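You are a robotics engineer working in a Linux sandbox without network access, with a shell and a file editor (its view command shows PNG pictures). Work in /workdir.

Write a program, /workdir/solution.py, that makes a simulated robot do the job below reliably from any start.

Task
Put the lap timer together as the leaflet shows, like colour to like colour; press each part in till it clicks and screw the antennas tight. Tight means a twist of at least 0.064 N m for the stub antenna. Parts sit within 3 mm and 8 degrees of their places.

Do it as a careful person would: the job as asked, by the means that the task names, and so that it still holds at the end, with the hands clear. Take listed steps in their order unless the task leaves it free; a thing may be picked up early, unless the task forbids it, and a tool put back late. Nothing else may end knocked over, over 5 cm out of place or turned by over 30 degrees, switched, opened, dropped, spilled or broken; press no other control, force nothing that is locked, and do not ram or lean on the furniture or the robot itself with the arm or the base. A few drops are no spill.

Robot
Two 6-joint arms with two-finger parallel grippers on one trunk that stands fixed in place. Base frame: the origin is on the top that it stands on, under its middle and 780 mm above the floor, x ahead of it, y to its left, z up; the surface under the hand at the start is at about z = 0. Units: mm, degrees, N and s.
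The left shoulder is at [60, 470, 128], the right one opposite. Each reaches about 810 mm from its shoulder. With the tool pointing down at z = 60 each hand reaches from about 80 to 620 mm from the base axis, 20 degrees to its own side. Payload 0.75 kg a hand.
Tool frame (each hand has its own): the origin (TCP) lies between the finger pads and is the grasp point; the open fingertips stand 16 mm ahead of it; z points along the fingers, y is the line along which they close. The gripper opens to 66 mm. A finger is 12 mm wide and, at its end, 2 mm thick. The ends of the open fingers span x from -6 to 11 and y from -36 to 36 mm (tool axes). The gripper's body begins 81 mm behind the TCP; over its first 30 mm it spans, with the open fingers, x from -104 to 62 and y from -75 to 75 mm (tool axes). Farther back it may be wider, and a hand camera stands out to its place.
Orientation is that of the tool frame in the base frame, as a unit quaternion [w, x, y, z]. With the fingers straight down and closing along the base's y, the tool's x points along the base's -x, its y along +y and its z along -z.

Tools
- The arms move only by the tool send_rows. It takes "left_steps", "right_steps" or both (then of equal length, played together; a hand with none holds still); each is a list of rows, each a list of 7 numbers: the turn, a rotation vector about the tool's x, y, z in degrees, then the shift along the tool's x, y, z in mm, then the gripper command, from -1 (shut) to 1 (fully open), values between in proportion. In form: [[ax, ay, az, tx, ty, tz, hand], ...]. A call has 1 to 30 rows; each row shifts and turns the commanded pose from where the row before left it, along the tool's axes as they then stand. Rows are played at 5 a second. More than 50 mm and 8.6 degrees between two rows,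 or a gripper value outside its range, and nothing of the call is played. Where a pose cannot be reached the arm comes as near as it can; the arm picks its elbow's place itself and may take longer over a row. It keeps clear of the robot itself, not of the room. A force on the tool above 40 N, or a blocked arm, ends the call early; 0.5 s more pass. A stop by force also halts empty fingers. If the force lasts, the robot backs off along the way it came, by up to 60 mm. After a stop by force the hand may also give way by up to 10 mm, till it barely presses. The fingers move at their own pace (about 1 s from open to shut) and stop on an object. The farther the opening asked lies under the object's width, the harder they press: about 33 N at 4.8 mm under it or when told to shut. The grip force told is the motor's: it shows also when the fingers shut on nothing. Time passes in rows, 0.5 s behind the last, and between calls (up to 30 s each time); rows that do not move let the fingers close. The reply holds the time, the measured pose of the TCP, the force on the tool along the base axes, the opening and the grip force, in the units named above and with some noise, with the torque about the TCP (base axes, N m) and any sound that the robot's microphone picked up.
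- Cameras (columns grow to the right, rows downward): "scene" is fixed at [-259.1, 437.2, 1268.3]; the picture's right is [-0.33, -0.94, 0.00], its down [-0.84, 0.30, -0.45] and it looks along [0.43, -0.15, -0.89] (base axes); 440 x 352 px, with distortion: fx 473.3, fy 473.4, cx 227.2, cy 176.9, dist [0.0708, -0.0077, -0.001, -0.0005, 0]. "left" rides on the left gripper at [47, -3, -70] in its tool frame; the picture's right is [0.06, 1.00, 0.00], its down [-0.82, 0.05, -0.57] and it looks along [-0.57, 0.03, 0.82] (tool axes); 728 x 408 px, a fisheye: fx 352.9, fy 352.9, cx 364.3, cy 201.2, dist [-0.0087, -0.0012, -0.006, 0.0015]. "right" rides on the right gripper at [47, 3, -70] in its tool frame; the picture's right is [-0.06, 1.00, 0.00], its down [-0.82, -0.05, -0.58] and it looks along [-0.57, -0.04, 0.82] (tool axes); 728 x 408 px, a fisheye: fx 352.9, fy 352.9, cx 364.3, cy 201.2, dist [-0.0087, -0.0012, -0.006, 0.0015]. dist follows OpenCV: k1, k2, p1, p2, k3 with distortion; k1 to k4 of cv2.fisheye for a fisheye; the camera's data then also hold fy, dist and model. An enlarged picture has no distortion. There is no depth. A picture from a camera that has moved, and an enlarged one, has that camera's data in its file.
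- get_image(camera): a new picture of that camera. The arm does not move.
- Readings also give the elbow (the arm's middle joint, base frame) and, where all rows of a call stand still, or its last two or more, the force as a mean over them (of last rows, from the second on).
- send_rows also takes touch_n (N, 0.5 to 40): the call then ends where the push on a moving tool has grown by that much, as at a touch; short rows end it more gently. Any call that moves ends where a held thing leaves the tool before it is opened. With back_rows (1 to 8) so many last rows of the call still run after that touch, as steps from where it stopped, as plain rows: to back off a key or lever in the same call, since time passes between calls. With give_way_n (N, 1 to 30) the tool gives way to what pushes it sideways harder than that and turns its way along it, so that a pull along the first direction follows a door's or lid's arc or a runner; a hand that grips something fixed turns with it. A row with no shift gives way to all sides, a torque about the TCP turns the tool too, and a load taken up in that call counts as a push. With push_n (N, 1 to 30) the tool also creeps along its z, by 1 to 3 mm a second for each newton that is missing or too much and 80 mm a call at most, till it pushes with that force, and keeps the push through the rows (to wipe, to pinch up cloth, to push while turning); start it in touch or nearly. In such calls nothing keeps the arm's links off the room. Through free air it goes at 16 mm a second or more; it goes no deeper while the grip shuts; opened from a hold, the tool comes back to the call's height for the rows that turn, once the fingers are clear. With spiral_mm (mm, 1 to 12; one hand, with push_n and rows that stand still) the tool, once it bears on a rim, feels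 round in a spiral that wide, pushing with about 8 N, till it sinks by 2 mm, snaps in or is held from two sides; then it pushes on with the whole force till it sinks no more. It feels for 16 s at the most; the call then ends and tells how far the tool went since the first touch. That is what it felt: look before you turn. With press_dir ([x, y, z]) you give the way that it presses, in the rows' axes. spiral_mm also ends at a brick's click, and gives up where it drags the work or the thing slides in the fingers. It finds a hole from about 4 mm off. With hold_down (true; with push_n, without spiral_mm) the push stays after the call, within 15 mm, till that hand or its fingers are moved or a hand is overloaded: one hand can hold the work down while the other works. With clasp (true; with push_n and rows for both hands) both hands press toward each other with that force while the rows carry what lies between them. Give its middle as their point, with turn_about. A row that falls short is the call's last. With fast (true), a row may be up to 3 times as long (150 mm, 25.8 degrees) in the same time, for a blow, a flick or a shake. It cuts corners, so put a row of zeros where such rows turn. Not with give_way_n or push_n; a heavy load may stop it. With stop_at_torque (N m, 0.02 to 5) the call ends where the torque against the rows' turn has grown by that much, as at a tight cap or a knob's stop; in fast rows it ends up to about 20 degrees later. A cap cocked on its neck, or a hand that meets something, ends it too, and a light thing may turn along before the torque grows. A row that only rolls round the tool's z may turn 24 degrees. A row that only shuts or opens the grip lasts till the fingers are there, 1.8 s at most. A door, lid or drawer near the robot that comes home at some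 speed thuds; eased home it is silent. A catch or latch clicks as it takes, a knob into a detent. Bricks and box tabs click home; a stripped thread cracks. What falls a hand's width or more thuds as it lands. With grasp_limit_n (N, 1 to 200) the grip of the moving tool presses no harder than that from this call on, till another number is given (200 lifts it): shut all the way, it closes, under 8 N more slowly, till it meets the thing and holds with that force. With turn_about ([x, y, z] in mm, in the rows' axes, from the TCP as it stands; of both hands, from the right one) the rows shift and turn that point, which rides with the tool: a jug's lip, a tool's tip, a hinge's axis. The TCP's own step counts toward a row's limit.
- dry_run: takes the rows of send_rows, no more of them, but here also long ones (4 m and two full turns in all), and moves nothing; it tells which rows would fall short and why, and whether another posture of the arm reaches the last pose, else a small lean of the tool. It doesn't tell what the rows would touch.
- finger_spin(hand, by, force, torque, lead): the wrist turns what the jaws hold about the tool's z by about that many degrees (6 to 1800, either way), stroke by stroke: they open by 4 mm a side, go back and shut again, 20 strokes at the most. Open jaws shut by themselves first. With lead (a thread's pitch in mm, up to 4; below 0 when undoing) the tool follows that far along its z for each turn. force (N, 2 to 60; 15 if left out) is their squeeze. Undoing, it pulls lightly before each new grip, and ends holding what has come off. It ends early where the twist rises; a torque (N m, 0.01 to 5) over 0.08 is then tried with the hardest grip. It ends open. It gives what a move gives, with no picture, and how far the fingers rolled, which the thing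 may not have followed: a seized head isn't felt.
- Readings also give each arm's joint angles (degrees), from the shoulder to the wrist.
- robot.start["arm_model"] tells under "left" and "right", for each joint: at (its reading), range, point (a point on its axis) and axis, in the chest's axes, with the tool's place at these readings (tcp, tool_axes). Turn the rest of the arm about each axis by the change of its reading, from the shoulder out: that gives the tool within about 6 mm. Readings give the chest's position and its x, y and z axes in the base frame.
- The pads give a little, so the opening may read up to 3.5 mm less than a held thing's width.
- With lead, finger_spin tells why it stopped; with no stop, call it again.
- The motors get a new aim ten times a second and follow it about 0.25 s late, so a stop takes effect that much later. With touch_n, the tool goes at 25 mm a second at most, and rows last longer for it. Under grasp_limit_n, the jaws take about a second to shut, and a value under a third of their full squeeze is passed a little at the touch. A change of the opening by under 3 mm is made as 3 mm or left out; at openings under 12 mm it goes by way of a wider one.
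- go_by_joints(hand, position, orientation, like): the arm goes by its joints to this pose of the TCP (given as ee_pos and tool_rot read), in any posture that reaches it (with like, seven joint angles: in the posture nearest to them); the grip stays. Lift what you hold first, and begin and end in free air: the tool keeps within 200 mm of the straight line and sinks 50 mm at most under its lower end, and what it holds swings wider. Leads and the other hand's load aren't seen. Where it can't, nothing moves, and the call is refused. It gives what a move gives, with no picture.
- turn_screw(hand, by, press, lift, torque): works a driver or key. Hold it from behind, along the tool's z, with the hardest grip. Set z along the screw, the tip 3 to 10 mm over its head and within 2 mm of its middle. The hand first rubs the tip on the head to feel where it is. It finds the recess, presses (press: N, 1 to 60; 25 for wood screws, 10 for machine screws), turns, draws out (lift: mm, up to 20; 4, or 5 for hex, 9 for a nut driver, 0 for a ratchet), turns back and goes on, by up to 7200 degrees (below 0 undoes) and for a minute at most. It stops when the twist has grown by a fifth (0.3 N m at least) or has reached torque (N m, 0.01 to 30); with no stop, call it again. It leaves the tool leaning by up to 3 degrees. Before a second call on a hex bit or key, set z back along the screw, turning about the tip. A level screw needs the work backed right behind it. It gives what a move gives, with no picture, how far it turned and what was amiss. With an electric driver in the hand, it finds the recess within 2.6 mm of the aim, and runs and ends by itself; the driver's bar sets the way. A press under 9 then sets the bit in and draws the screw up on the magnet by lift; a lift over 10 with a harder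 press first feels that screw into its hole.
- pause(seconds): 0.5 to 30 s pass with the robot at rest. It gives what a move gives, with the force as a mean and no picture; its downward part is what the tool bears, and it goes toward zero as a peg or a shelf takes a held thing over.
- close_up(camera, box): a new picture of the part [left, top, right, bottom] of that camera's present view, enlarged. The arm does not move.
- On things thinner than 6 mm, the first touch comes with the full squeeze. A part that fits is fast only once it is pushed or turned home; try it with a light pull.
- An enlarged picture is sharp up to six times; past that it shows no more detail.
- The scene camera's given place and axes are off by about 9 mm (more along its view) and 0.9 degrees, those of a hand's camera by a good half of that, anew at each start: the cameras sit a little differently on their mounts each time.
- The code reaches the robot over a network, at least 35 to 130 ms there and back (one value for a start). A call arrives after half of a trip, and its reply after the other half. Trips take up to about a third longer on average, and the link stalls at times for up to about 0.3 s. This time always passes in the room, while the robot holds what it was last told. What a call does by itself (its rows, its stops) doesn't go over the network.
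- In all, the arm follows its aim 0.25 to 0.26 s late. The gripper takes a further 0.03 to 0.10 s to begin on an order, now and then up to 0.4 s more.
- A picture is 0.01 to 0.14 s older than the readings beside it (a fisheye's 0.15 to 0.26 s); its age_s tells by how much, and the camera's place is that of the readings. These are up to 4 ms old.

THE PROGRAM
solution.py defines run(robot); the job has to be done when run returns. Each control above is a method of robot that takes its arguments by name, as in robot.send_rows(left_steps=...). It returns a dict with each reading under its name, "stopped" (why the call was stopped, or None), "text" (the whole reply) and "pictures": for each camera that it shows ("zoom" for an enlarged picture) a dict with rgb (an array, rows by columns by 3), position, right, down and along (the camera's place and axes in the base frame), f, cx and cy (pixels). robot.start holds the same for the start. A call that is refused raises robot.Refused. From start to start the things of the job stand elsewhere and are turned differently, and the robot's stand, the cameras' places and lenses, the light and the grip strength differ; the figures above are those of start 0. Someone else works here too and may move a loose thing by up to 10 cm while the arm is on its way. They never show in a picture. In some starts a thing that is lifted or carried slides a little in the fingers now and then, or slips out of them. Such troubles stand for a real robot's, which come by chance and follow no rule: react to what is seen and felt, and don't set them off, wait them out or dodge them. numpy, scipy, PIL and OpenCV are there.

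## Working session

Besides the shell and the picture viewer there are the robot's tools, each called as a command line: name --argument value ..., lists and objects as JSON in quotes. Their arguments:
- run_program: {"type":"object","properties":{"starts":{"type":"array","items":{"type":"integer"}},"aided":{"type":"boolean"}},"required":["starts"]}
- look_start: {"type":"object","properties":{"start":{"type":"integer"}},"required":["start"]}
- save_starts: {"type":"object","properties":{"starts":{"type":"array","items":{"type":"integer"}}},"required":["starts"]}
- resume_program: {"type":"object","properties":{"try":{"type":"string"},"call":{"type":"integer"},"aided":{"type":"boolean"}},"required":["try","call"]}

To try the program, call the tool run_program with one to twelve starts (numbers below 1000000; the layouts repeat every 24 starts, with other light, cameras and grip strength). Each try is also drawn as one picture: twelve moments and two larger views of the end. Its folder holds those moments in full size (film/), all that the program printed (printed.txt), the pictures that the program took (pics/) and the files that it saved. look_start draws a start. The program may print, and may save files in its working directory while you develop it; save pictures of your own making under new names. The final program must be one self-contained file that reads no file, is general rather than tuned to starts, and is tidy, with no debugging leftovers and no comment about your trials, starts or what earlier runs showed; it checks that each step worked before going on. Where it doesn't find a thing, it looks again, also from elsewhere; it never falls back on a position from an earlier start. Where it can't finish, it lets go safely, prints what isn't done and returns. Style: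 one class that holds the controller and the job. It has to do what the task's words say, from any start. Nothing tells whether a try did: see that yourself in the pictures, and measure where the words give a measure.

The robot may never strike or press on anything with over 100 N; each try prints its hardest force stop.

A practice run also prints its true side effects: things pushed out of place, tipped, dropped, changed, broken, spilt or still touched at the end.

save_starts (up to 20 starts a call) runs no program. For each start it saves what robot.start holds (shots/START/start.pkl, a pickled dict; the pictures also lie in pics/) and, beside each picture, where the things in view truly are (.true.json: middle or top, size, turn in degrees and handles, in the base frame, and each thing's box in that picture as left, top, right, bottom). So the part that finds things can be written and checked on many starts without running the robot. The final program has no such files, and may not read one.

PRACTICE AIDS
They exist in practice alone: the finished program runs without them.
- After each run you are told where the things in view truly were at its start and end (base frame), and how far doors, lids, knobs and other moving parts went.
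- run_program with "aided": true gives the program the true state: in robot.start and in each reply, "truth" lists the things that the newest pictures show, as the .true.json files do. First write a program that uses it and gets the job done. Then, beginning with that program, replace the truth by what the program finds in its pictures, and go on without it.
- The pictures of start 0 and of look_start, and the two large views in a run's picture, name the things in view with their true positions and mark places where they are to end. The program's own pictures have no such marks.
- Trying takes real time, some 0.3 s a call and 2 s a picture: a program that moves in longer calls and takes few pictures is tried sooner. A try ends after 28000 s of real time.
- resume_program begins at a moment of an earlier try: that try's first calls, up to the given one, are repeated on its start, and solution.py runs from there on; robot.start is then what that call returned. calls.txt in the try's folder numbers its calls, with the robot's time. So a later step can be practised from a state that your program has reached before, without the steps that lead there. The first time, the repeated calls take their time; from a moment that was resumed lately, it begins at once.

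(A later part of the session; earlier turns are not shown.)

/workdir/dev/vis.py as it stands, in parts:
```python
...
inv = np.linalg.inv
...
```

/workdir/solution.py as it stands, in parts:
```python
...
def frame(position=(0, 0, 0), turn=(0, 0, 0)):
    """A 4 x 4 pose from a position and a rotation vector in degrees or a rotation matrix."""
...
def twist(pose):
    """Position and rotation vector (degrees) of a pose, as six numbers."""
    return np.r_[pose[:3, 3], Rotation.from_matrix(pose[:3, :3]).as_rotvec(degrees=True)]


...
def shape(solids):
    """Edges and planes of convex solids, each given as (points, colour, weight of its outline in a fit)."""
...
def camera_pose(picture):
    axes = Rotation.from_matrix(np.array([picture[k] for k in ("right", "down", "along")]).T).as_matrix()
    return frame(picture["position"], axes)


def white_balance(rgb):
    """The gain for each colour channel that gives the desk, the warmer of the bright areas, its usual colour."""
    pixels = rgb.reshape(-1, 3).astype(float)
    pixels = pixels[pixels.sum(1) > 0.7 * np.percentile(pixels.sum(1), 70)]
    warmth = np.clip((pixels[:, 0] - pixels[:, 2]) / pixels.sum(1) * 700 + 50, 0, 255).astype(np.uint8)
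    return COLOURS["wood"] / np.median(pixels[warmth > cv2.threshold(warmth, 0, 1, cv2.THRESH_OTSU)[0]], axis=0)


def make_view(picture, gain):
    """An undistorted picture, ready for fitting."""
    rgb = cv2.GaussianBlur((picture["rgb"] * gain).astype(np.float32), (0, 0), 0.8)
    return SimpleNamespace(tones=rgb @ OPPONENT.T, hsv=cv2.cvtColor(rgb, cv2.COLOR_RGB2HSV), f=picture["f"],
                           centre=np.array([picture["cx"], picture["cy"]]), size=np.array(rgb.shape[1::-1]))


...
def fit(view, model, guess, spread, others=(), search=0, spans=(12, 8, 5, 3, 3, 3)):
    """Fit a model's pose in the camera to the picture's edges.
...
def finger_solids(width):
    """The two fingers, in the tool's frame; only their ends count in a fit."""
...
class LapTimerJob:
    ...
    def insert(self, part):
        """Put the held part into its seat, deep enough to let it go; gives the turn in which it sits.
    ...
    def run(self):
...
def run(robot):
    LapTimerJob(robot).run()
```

View /workdir/dev/m180b.png

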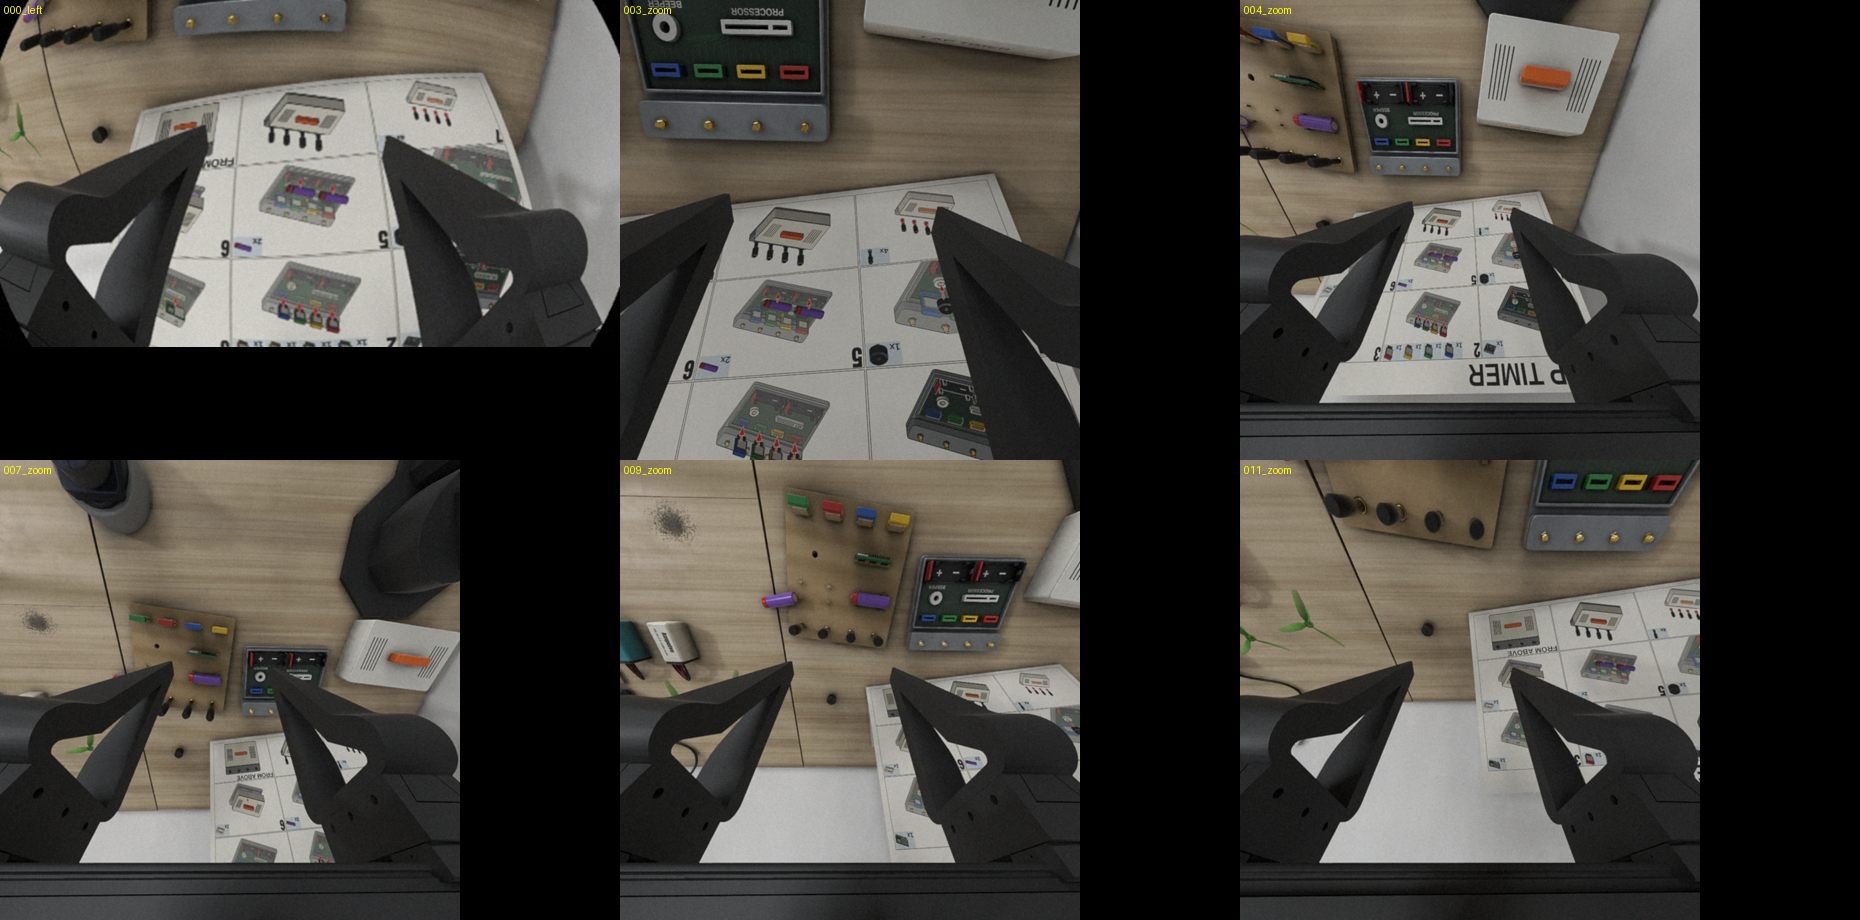

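```bash
cd /workdir; sed -n 178,199p solution.py; sed -n 318,377p solution.py; sed -n 590,626p solution.py; sed -n 842,860p solution.py; grep -n "^NEAR\|^WIDE\|^SURVEY" -A2 solution.py; ls dev/*.py | tr '\n' ' '; cat runs/065_start180/pics/000_left.json
```

```text
# Pictures

def camera_pose(picture):
    axes = Rotation.from_matrix(np.array([picture[k] for k in ("right", "down", "along")]).T).as_matrix()
    return frame(picture["position"], axes)


def white_balance(rgb):
    """The gain for each colour channel that gives the desk, the warmer of the bright areas, its usual colour."""
    pixels = rgb.reshape(-1, 3).astype(float)
    pixels = pixels[pixels.sum(1) > 0.7 * np.percentile(pixels.sum(1), 70)]
    warmth = np.clip((pixels[:, 0] - pixels[:, 2]) / pixels.sum(1) * 700 + 50, 0, 255).astype(np.uint8)
    return COLOURS["wood"] / np.median(pixels[warmth > cv2.threshold(warmth, 0, 1, cv2.THRESH_OTSU)[0]], axis=0)


def make_view(picture, gain):
    """An undistorted picture, ready for fitting."""
    rgb = cv2.GaussianBlur((picture["rgb"] * gain).astype(np.float32), (0, 0), 0.8)
    return SimpleNamespace(tones=rgb @ OPPONENT.T, hsv=cv2.cvtColor(rgb, cv2.COLOR_RGB2HSV), f=picture["f"],
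                           centre=np.array([picture["cx"], picture["cy"]]), size=np.array(rgb.shape[1::-1]))


    return np.concatenate([lens, np.radians(np.cross(points[:, None], lens))], 2)


def fit(view, model, guess, spread, others=(), search=0, spans=(12, 8, 5, 3, 3, 3)):
    """Fit a model's pose in the camera to the picture's edges.

    spread is the covariance of the guess in the model's own axes, others are (model, pose) pairs that hide it or
    lie behind it, and search is how many pixels the guess may be off. The score is the matched share of the outline.
    """
    prior, pose = inv(spread), guess
    for turn, span in enumerate(((search,) if search else ()) + tuple(spans)):
        if turn < 3 or turn == len(spans) - 2:
            marks = outline(view, model, pose, others)
        if len(marks.points) < 15:
            return SimpleNamespace(pose=guess, score=0.0, count=0)
        pixels = project(view, apply(pose, marks.points))
        if search and turn == 0:
            offset = marks.out @ best_shift(view, marks, pixels, span)
            strength, span = np.ones(len(offset)), 1e3
        else:
            offset, strength = match(view, marks, pixels, span)
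        goal = (pixels * marks.out).sum(1) + offset
        for _ in range(3):
            miss = goal - (project(view, apply(pose, marks.points)) * marks.out).sum(1)
            rows = np.einsum("ni,nij->nj", marks.out, slopes(view, pose, marks.points))
            noise = 1.5 + 0.5 * min(span, 12)
            weight = marks.weight * strength / (1 + (miss / (0.3 * span)) ** 2) / noise ** 2
            change = np.linalg.solve(rows.T @ (rows * weight[:, None]) + prior,
                                     rows.T @ (weight * miss) - prior @ twist(inv(guess) @ pose))
            pose = pose @ frame(change[:3], change[3:])
    close = np.abs(miss) < 1 + 0.2 * view.f / apply(pose, marks.points)[:, 2]
    score = np.average(strength * close, weights=marks.weight)
    return SimpleNamespace(pose=pose, score=score, count=len(miss))


def merit(found):
    """Ranks fits of one thing: a good match counts, and so does a long visible outline."""
    return found.score * found.count ** 0.5


# The hand and the things of the job

SLOTS = dict(red=57, yellow=19, green=-19, blue=-57)
RACK_SLOTS = dict(yellow=69, blue=23, red=-23, green=-69)
POSTS = ((66, 69), (22, 23), (-22, -23), (-66, -69))
HOLDERS = (39, -39)
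AIMS = ((0, 0), (0, 0), (-0.7, 0), (0.7, 0), (0, 0.7), (0, -0.7), (1, 1), (-1, -1), (1, -1), (-1, 1))
PITCHES = (0, 12, -12, 24, -24, 35, -35, 45, -45)


def finger_solids(width):
    """The two fingers, in the tool's frame; only their ends count in a fit."""
    tip = [(x, y, 16) for x in (8.9, -1.1) for y in (-0.1, 1.6)]
    middle = [(x, y, -20) for x in (16, -14.1) for y in (3.5, 17.8)]
    root = [(x, y, z) for x in (24, -26) for y in (7, 29) for z in (-52, -73)]
    return [(np.array([(x, side * (width / 2 + y), z) for x, y, z in points]), "black", weight)
            for side in (-1, 1) for points, weight in ((tip + middle, 1), (middle + root, 0))]


@lru_cache
class LapTimerJob:
    """Controls one arm at a time and does the job. A step that goes wrong raises RuntimeError and is tried again."""

    def __init__(self, robot):
        self.robot, self.reply, self.side = robot, robot.start, None
        self.held, self.hold, self.clicked = None, None, False
        mounts = {side: inv(self.reading(side)) @ camera_pose(robot.start["pictures"][side]) for side in PARKED}
        self.learnt = {side: (mount, None, np.zeros(3), 0.0, []) for side, mount in mounts.items()}
        self.use("left")

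        self.base, self.rack, self.hood = timer_base(), parts_rack(), hood()
        self.antennas = [antenna(*post) for post in POSTS]
        self.parts = [*map(card, SLOTS), processor(), beeper(), *map(cell, HOLDERS), self.hood, *self.antennas]
        for part in self.parts:
            if part.cradle is not None:
                part.on, part.pose, part.missing = self.rack, part.cradle, False
        self.hand = SimpleNamespace()
        self.wall, self.leaflet, self.keep_out = wall(), leaflet(), keep_out(*self.shoulder[:2])
        self.room = [robot_body(*self.shoulder[:2]), self.wall, self.leaflet]

    # The arm

    def use(self, side):
        """Make one arm the working arm; what the pictures have shown about the other is kept for its next turn."""
        if self.side:
            self.learnt[self.side] = self.mount, self.gain, self.lean, self.rise, self.levels
        self.mount, self.gain, self.lean, self.rise, self.levels = self.learnt[side]
        self.side, self.arm, self.grip, self.slack = side, self.robot.start["arm_model"][side], 1.0, np.zeros(6)
        joints = np.array(self.arm["point"] + [self.arm["tcp"]])
        self.shoulder = joints[1] + self.robot.start["chest position"]
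        self.links = norm(np.diff(joints[[1, 3, 5, 7]], axis=0), axis=1)
        self.take_readings(self.reply)

    def take_readings(self, reply):
        self.reply, self.width = reply, reply[self.side + "_width"]
        self.read, self.angles = self.reading(self.side), reply[self.side + "_joint angles"]

    def look(self, box=NEAR):
        picture = self.robot.close_up(camera=self.side, box=box)["pictures"]["zoom"]
        if self.gain is None:
            self.gain = white_balance(picture["rgb"])
        view = make_view(picture, self.gain)
        view.camera, view.fingers = self.tool @ self.mount, shape(finger_solids(self.width))
        return view

    def calibrate_mount(self):
        """Find out how the camera sits on the hand, from the fingers in its picture."""
        view, spread = self.look(), np.diag(np.square([5, 5, 5, 0.3, 0.3, 0.3]))
        tries = [fit(view, view.fingers, inv(self.mount @ frame((0, 0, depth))), spread, search=70)
                 for depth in range(-12, 13, 4)]
        found = fit(view, view.fingers, max(tries, key=lambda t: t.score).pose, spread)
        if found.score > 0.5:
            self.mount = inv(found.pose)
        return found.score > 0.75

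    def backdrop(self, view, item):
22:NEAR, WIDE = [174, 0, 554, 380], [64, 0, 664, 408]
23-DOWN = np.diag([-1.0, 1.0, -1.0, 1.0])
24-UP = np.array([0.0, 0.0, 1.0])
--
583:SURVEY = [frame(spot, (0, tilt, 0)) @ DOWN for spot, tilt in (((370, 400, 260), 10), ((220, 170, 250), 15),
584-                                                              ((350, 90, 260), 10), ((410, 130, 260), -15))]
585-PARKED = dict(left=SURVEY[0], right=frame((300, -420, 260)) @ DOWN)
dev/ana1.py dev/arm.py dev/cal.py dev/cal_base.py dev/cal_base2.py dev/cal_f3.py dev/cal_f4.py dev/cal_fing.py dev/cal_fing2.py dev/cal_misc.py dev/cal_rack.py dev/ctl0.py dev/dbg.py dev/dbg0.py dev/dry.py dev/dry2.py dev/dry3.py dev/e.py dev/e1.py dev/e10.py dev/e2.py dev/e3.py dev/e4.py dev/e5.py dev/e6.py dev/e7.py dev/e8.py dev/e9.py dev/ed.py dev/job0.py dev/lib.py dev/mine.py dev/mine2.py dev/models.py dev/off.py dev/ortho.py dev/p1_vision.py dev/p2_models.py dev/p3_job.py dev/p3_v1.py dev/pecks.py dev/show.py dev/t.py dev/t10.py dev/t11.py dev/t12.py dev/t13.py dev/t14.py dev/t15.py dev/t16.py dev/t17.py dev/t18.py dev/t19.py dev/t2.py dev/t20.py dev/t21.py dev/t3.py dev/t30.py dev/t31.py dev/t32.py dev/t33.py dev/t34.py dev/t35.py dev/t36.py dev/t37.py dev/t38.py dev/t39.py dev/t4.py dev/t40.py dev/t41.py dev/t42.py dev/t43.py dev/t44.py dev/t45.py dev/t46.py dev/t47.py dev/t48.py dev/t49.py dev/t5.py dev/t50.py dev/t51.py dev/t52.py dev/t53.py dev/t54.py dev/t6.py dev/t60.py dev/t61.py dev/t62.py dev/t63.py dev/t64.py dev/t65.py dev/t66.py dev/t67.py dev/t68.py dev/t69.py dev/t7.py dev/t70.py dev/t8.py dev/t9.py dev/vis.py dev/x1.py dev/x2.py dev/x3.py dev/x4.py dev/x5.py dev/x6.py dev/x7.py dev/x8.py dev/x9.py dev/x_head.py {"position": [347.8, 345.7, 303.0], "right": [-0.0606, 0.9981, 0.0062], "down": [0.8242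, 0.0465, 0.5644], "along": [0.563, 0.0393, -0.8255], "f": 352.9, "cx": 364.3, "cy": 201.2, "fy": 352.9, "dist": [-0.0087, -0.0012, -0.006, 0.0015], "model": "fisheye", "age_s": 0.212}
```

```bash
cd /workdir; cat > dev/t90.py <<'E'
import sys, json, glob, numpy as np
sys.path.insert(0,'/workdir')
from solution import *
from PIL import Image
from multiprocessing import Pool
def load(p):
    d=json.load(open(p+'.json')); d['rgb']=np.array(Image.open(p+'.png').convert('RGB')); return d
R=np.array([[0.06,1,0],[-0.82,0.05,-0.57],[-0.57,0.03,0.82]]).T
nominal=frame((47,-3,-70),Rotation.from_matrix(R).as_matrix())
def one(run):
    out=[]
    pics=sorted(glob.glob(run+'/pics/*_zoom.json'))[:6]
    gain=white_balance(load(pics[0][:-5])['rgb'])
    for p in pics[:5]:
        view=make_view(load(p[:-5]),gain); fingers=shape(finger_solids(66))
        spread=np.diag(np.square([5,5,5,.3,.3,.3]))
        tries=[fit(view,fingers,inv(nominal@frame((0,0,d))),spread,search=70) for d in range(-12,13,4)]
        f=fit(view,fingers,max(tries,key=lambda t:t.score).pose,spread)
        out.append(f"{p[-13:-10]} {f.score:.2f} {np.round(inv(f.pose)[:3,3],1)}")
    return run[-3:]+' '+' | '.join(out)
if __name__=='__main__':
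    with Pool(6) as P:
        for l in P.map(one,sorted(glob.glob('runs/065_start*'))): print(l)
E
OMP_NUM_THREADS=1 timeout 100 python3 dev/t90.py
```

```text
171 004 0.97 [ 45.7  -0.1 -71.4] | 005 0.97 [ 45.6   0.8 -71.3] | 008 0.71 [ 45.5   0.9 -71. ] | 010 0.98 [ 45.6   0.8 -71.4] | 012 0.98 [ 45.6   0.8 -71.2]
172 003 0.99 [ 49.   -1.2 -68.4] | 004 0.98 [ 48.7  -0.5 -68.3] | 008 0.80 [ 48.6  -0.4 -68.3] | 010 0.98 [ 48.7  -0.3 -68.3] | 012 0.99 [ 48.7  -0.3 -68.1]
173 004 0.96 [ 48.1   0.5 -70.4] | 005 0.93 [ 47.9   0.8 -70.3] | 008 0.84 [ 47.9   0.9 -70.2] | 010 0.97 [ 47.8   0.7 -70.1] | 012 1.00 [ 47.7   0.8 -70.1]
174 003 0.99 [ 49.6   0.2 -75.2] | 004 1.00 [ 49.3   0.7 -75. ] | 007 0.67 [ 49.2   0.8 -75. ] | 009 0.99 [ 49.3   0.7 -75.1] | 011 1.00 [ 49.3   0.7 -75. ]
175 003 1.00 [ 45.8  -3.2 -66.8] | 004 1.00 [ 45.5  -3.3 -66.8] | 007 0.75 [ 45.3  -3.4 -66.8] | 010 0.96 [ 45.4  -3.4 -66.8] | 012 0.99 [ 45.5  -3.4 -66.8]
176 003 1.00 [ 47.3   0.3 -65.9] | 004 1.00 [ 47.1   1.2 -65.8] | 008 0.74 [ 46.9   1.4 -65.6] | 010 1.00 [ 47.1   1.3 -65.8] | 012 0.99 [ 47.    1.2 -65.8]
177 004 0.99 [ 46.7  -4.7 -65.4] | 005 1.00 [ 46.6  -3.8 -65.3] | 008 0.79 [ 46.7  -3.7 -65.2] | 010 0.99 [ 46.5  -3.7 -65.2] | 013 1.00 [ 46.6  -3.7 -65.2]
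178 003 0.99 [ 39.8  -3.  -65.7] | 004 0.99 [ 39.7  -2.3 -65.5] | 007 0.79 [ 39.8  -2.2 -65.4] | 009 0.98 [ 39.7  -2.3 -65.7] | 011 0.98 [ 39.7  -2.3 -65.4]
180 003 0.97 [ 57.2   0.9 -78.6] | 004 0.99 [ 57.    2.2 -78.4] | 007 0.71 [ 56.8   2.3 -78.2] | 009 0.98 [ 56.9   2.2 -78.4] | 011 1.00 [ 56.9   2.1 -78.3]
181 003 1.00 [ 49.4  -2.2 -73.5] | 004 1.00 [ 49.1  -1.8 -73.5] | 008 0.73 [ 49.   -1.8 -73.3] | 010 0.96 [ 49.1  -1.8 -73.4] | 012 1.00 [ 49.3  -1.6 -73.5]
182 003 0.98 [ 40.7  -0.4 -68.7] | 004 0.99 [ 40.5  -0.  -68.5] | 007 0.75 [ 40.7  -0.1 -68.6] | 009 0.98 [ 40.6  -0.3 -68.6] | 011 0.99 [ 40.6  -0.2 -68.5]
212 003 0.99 [ 51.2  -4.8 -76.7] | 004 0.99 [ 51.1  -4.2 -76.5] | 008 0.65 [ 51.2  -4.1 -76.4] | 011 0.99 [ 51.2  -4.2 -76.5] | 013 0.98 [ 51.1  -4.2 -76.4]
```

save_starts --starts '[180,178,212,171]'

```text
shots/180: start.pkl, pics/000_scene.true.json, pics/000_right.true.json, pics/000_left.true.json
shots/178: start.pkl, pics/000_scene.true.json, pics/000_right.true.json, pics/000_left.true.json
shots/212: start.pkl, pics/000_scene.true.json, pics/000_right.true.json, pics/000_left.true.json
shots/171: start.pkl, pics/000_scene.true.json, pics/000_right.true.json, pics/000_left.true.json
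```

```bash
cd /workdir; cat > dev/t91.py <<'E'
import sys, pickle, numpy as np
sys.path.insert(0,'/workdir')
from solution import *
for s in (180,178,212,171):
    st=pickle.load(open(f'shots/{s}/start.pkl','rb'))
    q=st['left_tool_rot']; T=frame(st['left_ee_pos'],Rotation.from_quat([*q[1:],q[0]]).as_matrix())
    m=inv(T)@camera_pose(st['pictures']['left'])
    print(s,np.round(m[:3,3],1),np.round(m[:3,2],3),st['pictures']['left']['f'], st['left_force'])
E
python3 dev/t91.py; sed -n 325,440p runs/065_start180/calls.txt | tr '\n' ';'; sed -n 1386,1500p solution.py
```

```text
180 [ 42.7  -1.4 -63.5] [-0.575  0.034  0.818] 352.9 [-0.2, 0.0, -0.4]
178 [ 46.8  -3.5 -69.9] [-0.575  0.035  0.817] 352.9 [-0.5, 0.2, 0.2]
212 [ 48.   -3.6 -70. ] [-0.573  0.034  0.819] 352.9 [0.4, 0.5, -0.7]
171 [ 47.9  -2.1 -69.7] [-0.572  0.034  0.819] 352.9 [0.6, -1.1, 0.1]
325 484.4 s send_rows;326 484.5 s close_up;327 487.1 s send_rows;328 488.9 s send_rows;329 490.2 s send_rows;330 491.6 s send_rows;331 492.7 s send_rows;332 494.1 s send_rows;333 495.6 s send_rows;334 495.7 s close_up;335 496.1 s close_up;336 499.7 s send_rows;337 501.2 s send_rows;338 501.3 s close_up;339 502.9 s send_rows;340 503.0 s close_up;341 504.4 s send_rows;342 505.6 s send_rows;343 505.7 s close_up;344 507.3 s send_rows;345 508.9 s send_rows;346 510.1 s send_rows;347 511.9 s send_rows;348 513.2 s send_rows;349 513.3 s close_up;350 520.0 s send_rows;351 521.2 s send_rows;352 521.4 s close_up;353 523.0 s send_rows;354 523.0 s close_up;355 524.4 s send_rows;356 524.4 s close_up;357 525.8 s send_rows;358 526.9 s send_rows;359 528.1 s send_rows;360 529.2 s send_rows;361 530.4 s send_rows;362 532.2 s send_rows;363 532.2 s close_up;364 533.6 s send_rows;365 535.1 s send_rows;366 535.2 s close_up;367 537.7 s send_rows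;368 539.1 s send_rows;369 539.1 s close_up;370 540.7 s send_rows;371 542.0 s send_rows;372 543.2 s send_rows;373 544.8 s send_rows;374 544.8 s close_up;375 546.6 s send_rows;376 548.2 s send_rows;377 550.0 s send_rows;378 550.0 s close_up;379 554.3 s send_rows;380 554.4 s close_up;381 555.1 s close_up;382 557.0 s send_rows;383 558.6 s send_rows;384 558.6 s close_up;385 560.3 s send_rows;386 560.4 s close_up;387 561.6 s send_rows;388 562.8 s send_rows;389 564.0 s send_rows;390 565.2 s send_rows;391 566.6 s send_rows;392 568.0 s send_rows;393 568.0 s close_up;394 569.6 s send_rows;395 570.7 s send_rows;396 576.2 s send_rows;397 576.3 s close_up;398 576.7 s close_up;399 578.5 s send_rows;400 580.0 s send_rows;401 580.1 s close_up;402 581.8 s send_rows;403 581.8 s close_up;404 583.1 s send_rows;405 584.4 s send_rows;406 585.6 s send_rows;407 585.7 s close_up;408 587.3 s send_rows;409 588.3 s send_rows;410 594.0 s send_rows;411 594.0 s close_up;412 594.4 s close_up;413 600.4 s send_rows;414 602.0 s send_rows;415 602.0 s close_up;416 603.7 s send_rows;417 603.8 s close_up;418 605.0 s send_rows;419 606.2 s send_rows;420 607.4 s send_rows;421 608.5 s send_rows;422 609.9 s send_rows;423 611.1 s send_rows;424 611.1 s close_up;425 612.7 s send_rows;426 613.8 s send_rows;427 619.3 s send_rows;428 619.4 s close_up;429 619.7 s close_up;430 622.0 s send_rows;431 623.6 s send_rows;432 623.6 s close_up;433 625.3 s send_rows;434 625.3 s close_up;435 626.6 s send_rows;436 627.8 s send_rows;437 629.1 s send_rows;438 630.3 s send_rows;439 630.3 s close_up;440 632.0 s send_rows;    def mouth(self):
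        return self.base.pose @ lifted(self.held.seat, self.held.entry)

    def over(self, turn, step):
        """The tool's pose that holds the part, turned as it will sit, a step away from the mouth of its seat."""
        return self.mouth() @ step @ turn @ inv(self.held.pose)

    def gauge(self, search):
        """Look at the held part and the base together; gives how far it is off the way into its seat, and its height."""
        part = self.held
        view = self.look(part.box)
        if not self.confirm(view, self.base, search):
            self.lose(self.base)
            raise RuntimeError("the base is not where it was")
        if not self.check_hold(view):
            self.set_down()
            raise RuntimeError(f"the {part.name} has shifted in the fingers")
        offset = inv(self.mouth()) @ self.pose_of(part)
        aside = offset[:2, 3] - np.clip(offset[:2, 3], 0, part.path[-1][:2, 3])
        return norm(aside), apply(offset, part.feet)[:, 2].max()

    def choose_turn(self, part, turns):
        """The turn in which the held part goes in most easily; where none will do, it is laid aside for a new grip."""
        seats = [self.over(turn, frame((0, 0, -part.entry))) for turn in turns]
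        cost, index = self.easiest(part, seats, part.size + 5)
        if cost > CRAMPED:
            self.set_down()
            raise RuntimeError(f"the {part.name} cannot be fitted as it is held")
        return turns[index]

    def line_up(self, part):
        """Bring the held part close over its seat; gives the turn in which it will sit."""
        self.base.pose = self.base.seen_close
        turn = self.choose_turn(part, part.turns)
        self.travel(self.over(turn, frame(part.stations[0])))
        self.gauge(80)
        self.hold, self.clicked = part.pose, False
        for station in part.stations[1:]:
            self.settle(self.over(self.choose_turn(part, [turn]), frame(station)), 2)
            self.gauge(0)
        return turn

    def enter(self, part, turn):
        """Lower the held part lightly into the mouth of its seat; where it lands on the rim, lift it and aim anew.

        A level stretch of its path is run at the height that it got down to, so that it does not drag.
        """
        for x, y in part.aims:
            path = [frame(0.4 * self.inward()) @ self.over(turn, frame((x, y, 0)) @ step) for step in part.path]
            self.settle(path[0], 0.45)
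            for before, pose in zip(path, path[1:]):
                if abs(pose[2, 3] - before[2, 3]) < 0.1:
                    pose = lifted(pose, max(0.0, self.tool[2, 3] - pose[2, 3] - 0.5))
                self.move(pose, 1.5, touching=True)
            miss, height = self.gauge(0)
            if -2 < height < -0.4 and miss < part.slop / 2:
                self.move(lifted(self.tool, -3), 1.5, touching=True)
                miss, height = self.gauge(0)
            elif height < -2 and miss > 0.8 * part.slop:
                self.move(self.over(turn, part.path[-1]), 1.5, touching=True)
                miss, height = self.gauge(0)
            if self.clicked or height < -2 and miss < part.slop:
                return
        self.move(lifted(self.tool, 15), 5)
        raise RuntimeError(f"the {part.name} did not go into its place")

    def push(self, force):
        way = 0.3 * self.inward() - UP
        self.send([[0.0, 0.0, 0.0, *(1.2 * way @ self.tool[:3, :3]).tolist(), self.grip]] * 30, touch_n=force)
        self.check_grip()

    def check_seat(self, part):
        """Look at a part that the hand has left on the base; gives how far it is from its seat."""
        view = self.look(part.box)
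        self.locate(view, self.base, 20)
        pose = self.pose_of(part)
        found = self.refit(view, part, pose, leeway(pose, pose, (0.4, 0.4, 1, 2, 2, 2)), 12)
        if found.score > 0.5:
            self.put(part, found.pose, self.base)
        return norm(part.pose[:3, 3] - part.seat[:3, 3])

    def press_home(self, part):
        """Press with the shut fingertips on a part that stands in the mouth of its seat."""
        top = self.pose_of(part)[:3, 3] + part.model.points[:, 2].max() * UP
        tool = frame(top, (0, 0, heading(self.tool @ DOWN))) @ DOWN @ TIPS
        self.grip = -1.0
        self.settle(lifted(tool, 20), 2)
        self.check_seat(part)
        tool[:2, 3] += self.pose_of(part)[:2, 3] - top[:2]
        self.settle(lifted(tool, 3), 0.7)
        self.push(32)
        self.move(lifted(self.tool, 40), 12)

    def insert(self, part):
        """Put the held part into its seat, deep enough to let it go; gives the turn in which it sits.

        After a few misses it is laid aside for a new grip; a part from the rack, which then lies flat, gets more tries.
        """
        part.offered += 1
        if part.offered > (3 if part.cradle is None else 6):
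            self.set_down()
            raise RuntimeError(f"the {part.name} needs a new grip")
        turn = self.line_up(part)
        self.enter(part, turn)
        if not self.clicked:
            self.push(part.push)
        if not self.clicked and self.gauge(0)[1] > -3.3:
            self.move(lifted(self.tool, part.entry + 10), 5)
            raise RuntimeError(f"the {part.name} sticks in the mouth of its seat")
        return turn

    def press_in(self, part):
        turn = self.insert(part)
        self.put(part, self.base.pose @ part.seat @ turn if self.clicked else self.pose_of(part), self.base)
        part.done = self.clicked
```

```bash
cd /workdir; cat > dev/t92.py <<'E'
import sys, json, glob, pickle, numpy as np
sys.path.insert(0,'/workdir')
from solution import *
from PIL import Image
def load(p):
    d=json.load(open(p+'.json')); d['rgb']=np.array(Image.open(p+'.png').convert('RGB')); return d
for s in (180,178,212,171):
    st=pickle.load(open(f'shots/{s}/start.pkl','rb'))
    q=st['left_tool_rot']; T=frame(st['left_ee_pos'],Rotation.from_quat([*q[1:],q[0]]).as_matrix())
    m=inv(T)@camera_pose(st['pictures']['left'])
    p=sorted(glob.glob(f'runs/065_start{s}/pics/*_zoom.json'))[0][:-5]
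    view=make_view(load(p),white_balance(load(p)['rgb'])); fingers=shape(finger_solids(66))
    spread=np.diag(np.square([5,5,5,.3,.3,.3]))
    tries=[fit(view,fingers,inv(m@frame((0,0,d))),spread,search=70) for d in range(-24,25,4)]
    print(s,'given',np.round(m[:3,3],1), 'f',view.f, view.centre)
    for d,t in zip(range(-24,25,4),tries): print('  ',d,round(t.score,2),np.round(inv(t.pose)[:3,3],1))
    f=fit(view,fingers,max(tries[3:-3],key=lambda t:t.score).pose,spread)
    print('  used',round(f.score,2),np.round(inv(f.pose)[:3,3],1),np.round(twist(inv(m)@inv(f.pose)),2))
E
OMP_NUM_THREADS=1 python3 dev/t92.py
```

```text
180 given [ 42.7  -1.4 -63.5] f 525.6 [364.6 390.9]
   -24 0.98 [ 57.3   1.4 -78.5]
   -20 0.98 [ 57.3   1.4 -78.5]
   -16 0.97 [ 57.3   1.3 -78.5]
   -12 0.86 [ 53.2   5.7 -67.9]
   -8 0.86 [ 53.2   5.7 -67.9]
   -4 0.46 [ 51.   -2.  -65.4]
   0 0.46 [ 49.1  -3.2 -61.5]
   4 0.47 [ 45.8  -5.3 -54.5]
   8 0.5 [ 44.   -6.3 -51. ]
   12 0.54 [ 42.7  -7.2 -48.2]
   16 0.38 [ 38.9  -9.  -48.8]
   20 0.38 [ 38.3  -9.4 -47.7]
   24 0.19 [ 24.4   2.2 -47.8]
  used 0.87 [ 53.2   6.2 -67.8] [ 8.21 -5.78 -9.27  0.01 -0.66  1.32]
178 given [ 46.8  -3.5 -69.9] f 525.6 [364.6 390.9]
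   -24 0.36 [ 53.6 -13.9 -92.3]
   -20 0.35 [ 52.5 -13.  -90.2]
   -16 0.33 [ 49.8 -10.7 -84.6]
   -12 0.35 [ 48.5  -9.7 -82.3]
   -8 0.47 [ 44.6  -6.8 -78.2]
   -4 0.49 [ 44.1  -6.3 -76.6]
   0 0.99 [ 40.   -2.9 -65.6]
   4 1.0 [ 40.   -2.9 -65.6]
   8 0.99 [ 40.   -2.9 -65.6]
   12 1.0 [ 40.   -2.9 -65.6]
   16 0.64 [ 37.1  -6.5 -54.1]
   20 0.65 [ 37.   -6.6 -53.9]
   24 0.64 [ 37.1  -6.5 -54.1]
  used 0.99 [ 39.8  -3.1 -65.7] [-0.02  3.35  7.44  0.41  0.49  0.28]
212 given [ 48.   -3.6 -70. ] f 525.6 [364.6 390.9]
   -24 0.72 [ 52.5  -3.3 -80.3]
   -20 0.73 [ 52.4  -3.4 -79.8]
   -16 0.73 [ 52.2  -3.5 -79.4]
   -12 1.0 [ 51.3  -4.6 -76.6]
   -8 1.0 [ 51.3  -4.6 -76.6]
   -4 1.0 [ 51.3  -4.6 -76.6]
   0 0.74 [ 48.4  -0.6 -67.1]
   4 0.57 [ 47.2  -6.6 -66.9]
   8 0.57 [ 47.2  -6.6 -66.9]
   12 0.57 [ 47.2  -6.6 -66.9]
   16 0.45 [ 46.4   0.1 -58.5]
   20 0.44 [ 44.4   2.  -50.9]
   24 0.59 [ 39.3 -11.1 -48.7]
  used 0.99 [ 51.2  -4.8 -76.7] [-0.99  1.13 -7.28  0.24  0.29 -0.21]
171 given [ 47.9  -2.1 -69.7] f 525.6 [364.6 390.9]
   -24 0.53 [ 54.4  -5.9 -93.6]
   -20 0.49 [ 52.4   5.8 -87.7]
   -16 0.48 [ 52.2   5.5 -86.9]
   -12 0.62 [ 48.1   3.6 -79.5]
   -8 0.78 [ 47.5  -1.6 -77.5]
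   -4 0.97 [ 45.8   0.2 -71.4]
   0 0.97 [ 45.8   0.2 -71.4]
   4 0.97 [ 45.8   0.2 -71.4]
   8 0.82 [ 42.5  -3.5 -60.8]
   12 0.6 [ 42.1  -2.2 -62.3]
   16 0.6 [ 42.2  -2.2 -62.3]
   20 0.6 [ 42.2  -2.3 -62.3]
   24 0.54 [ 36.3  -6.8 -47.4]
  used 0.97 [ 45.7  -0.2 -71.4] [ 1.86  2.79 -0.09  0.02  0.57  0.23]
```

```bash
cd /workdir; cp solution.py dev/old/solution_065.py
sed -i 's/for depth in range(-12, 13, 4)\]/for depth in range(-28, 29, 4)]/' solution.py dev/p3_job.py
diff dev/old/solution_065.py solution.py; ls runs | grep -E "start48[12][0-9]$"
cat > dev/t93.py <<'E'
import sys, json, glob, numpy as np
sys.path.insert(0,'/workdir')
from solution import *
from PIL import Image
from multiprocessing import Pool
def load(p):
    d=json.load(open(p+'.json')); d['rgb']=np.array(Image.open(p+'.png').convert('RGB')); return d
R=np.array([[0.06,1,0],[-0.82,0.05,-0.57],[-0.57,0.03,0.82]]).T
m=frame((47,-3,-70),Rotation.from_matrix(R).as_matrix())
def one(run):
    p=sorted(glob.glob(run+'/pics/*_zoom.json'))
    if not p: return run+' none'
    d=load(p[0][:-5]); view=make_view(d,white_balance(d['rgb'])); fingers=shape(finger_solids(66))
    spread=np.diag(np.square([5,5,5,.3,.3,.3]))
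    tries=[fit(view,fingers,inv(m@frame((0,0,k))),spread,search=70) for k in range(-28,29,4)]
    a,b=(fit(view,fingers,max(t,key=lambda t:t.score).pose,spread) for t in (tries[4:-4],tries))
    return f"{run[5:]} {a.score:.2f} {b.score:.2f} {norm(inv(a.pose)[:3,3]-inv(b.pose)[:3,3]):.1f}"
if __name__=='__main__':
    with Pool(6) as P: print(' | '.join(P.map(one,sorted(glob.glob('runs/06[135]_start*')))))
E
OMP_NUM_THREADS=1 timeout 60 python3 dev/t93.py
```

```text
854c854
<                  for depth in range(-12, 13, 4)]
---
>                  for depth in range(-28, 29, 4)]
061_start148 0.99 0.99 0.0 | 061_start149 0.98 0.98 0.0 | 061_start150 0.99 0.99 0.0 | 061_start151 1.00 1.00 0.0 | 061_start152 1.00 1.00 0.0 | 061_start153 0.97 0.97 0.0 | 061_start154 0.99 0.99 0.0 | 061_start155 1.00 1.00 0.0 | 061_start156 0.99 0.99 0.0 | 061_start157 1.00 1.00 0.0 | 061_start158 0.97 0.97 0.0 | 061_start159 0.94 0.94 0.0 | 063_start160 1.00 1.00 0.0 | 063_start161 1.00 1.00 0.0 | 063_start162 0.92 0.92 0.0 | 063_start163 0.95 0.95 0.0 | 063_start164 0.98 0.98 0.0 | 063_start165 0.99 0.99 0.0 | 063_start166 0.97 0.97 0.0 | 063_start167 1.00 1.00 0.0 | 063_start168 0.99 0.99 0.0 | 063_start169 0.99 0.99 0.0 | 063_start170 1.00 1.00 0.0 | 063_start179 1.00 1.00 0.0 | 065_start171 0.97 0.97 0.0 | 065_start172 0.99 0.99 0.0 | 065_start173 0.96 0.96 0.0 | 065_start174 0.99 0.99 0.0 | 065_start175 1.00 1.00 0.0 | 065_start176 1.00 1.00 0.0 | 065_start177 0.99 0.99 0.0 | 065_start178 0.99 0.99 0.0 | 065_start180 0.97 0.97 0.0 | 065_start181 1.00 1.00 0.0 | 065_start182 0.98 0.98 0.0 | 065_start212 0.99 0.99 0.0
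```

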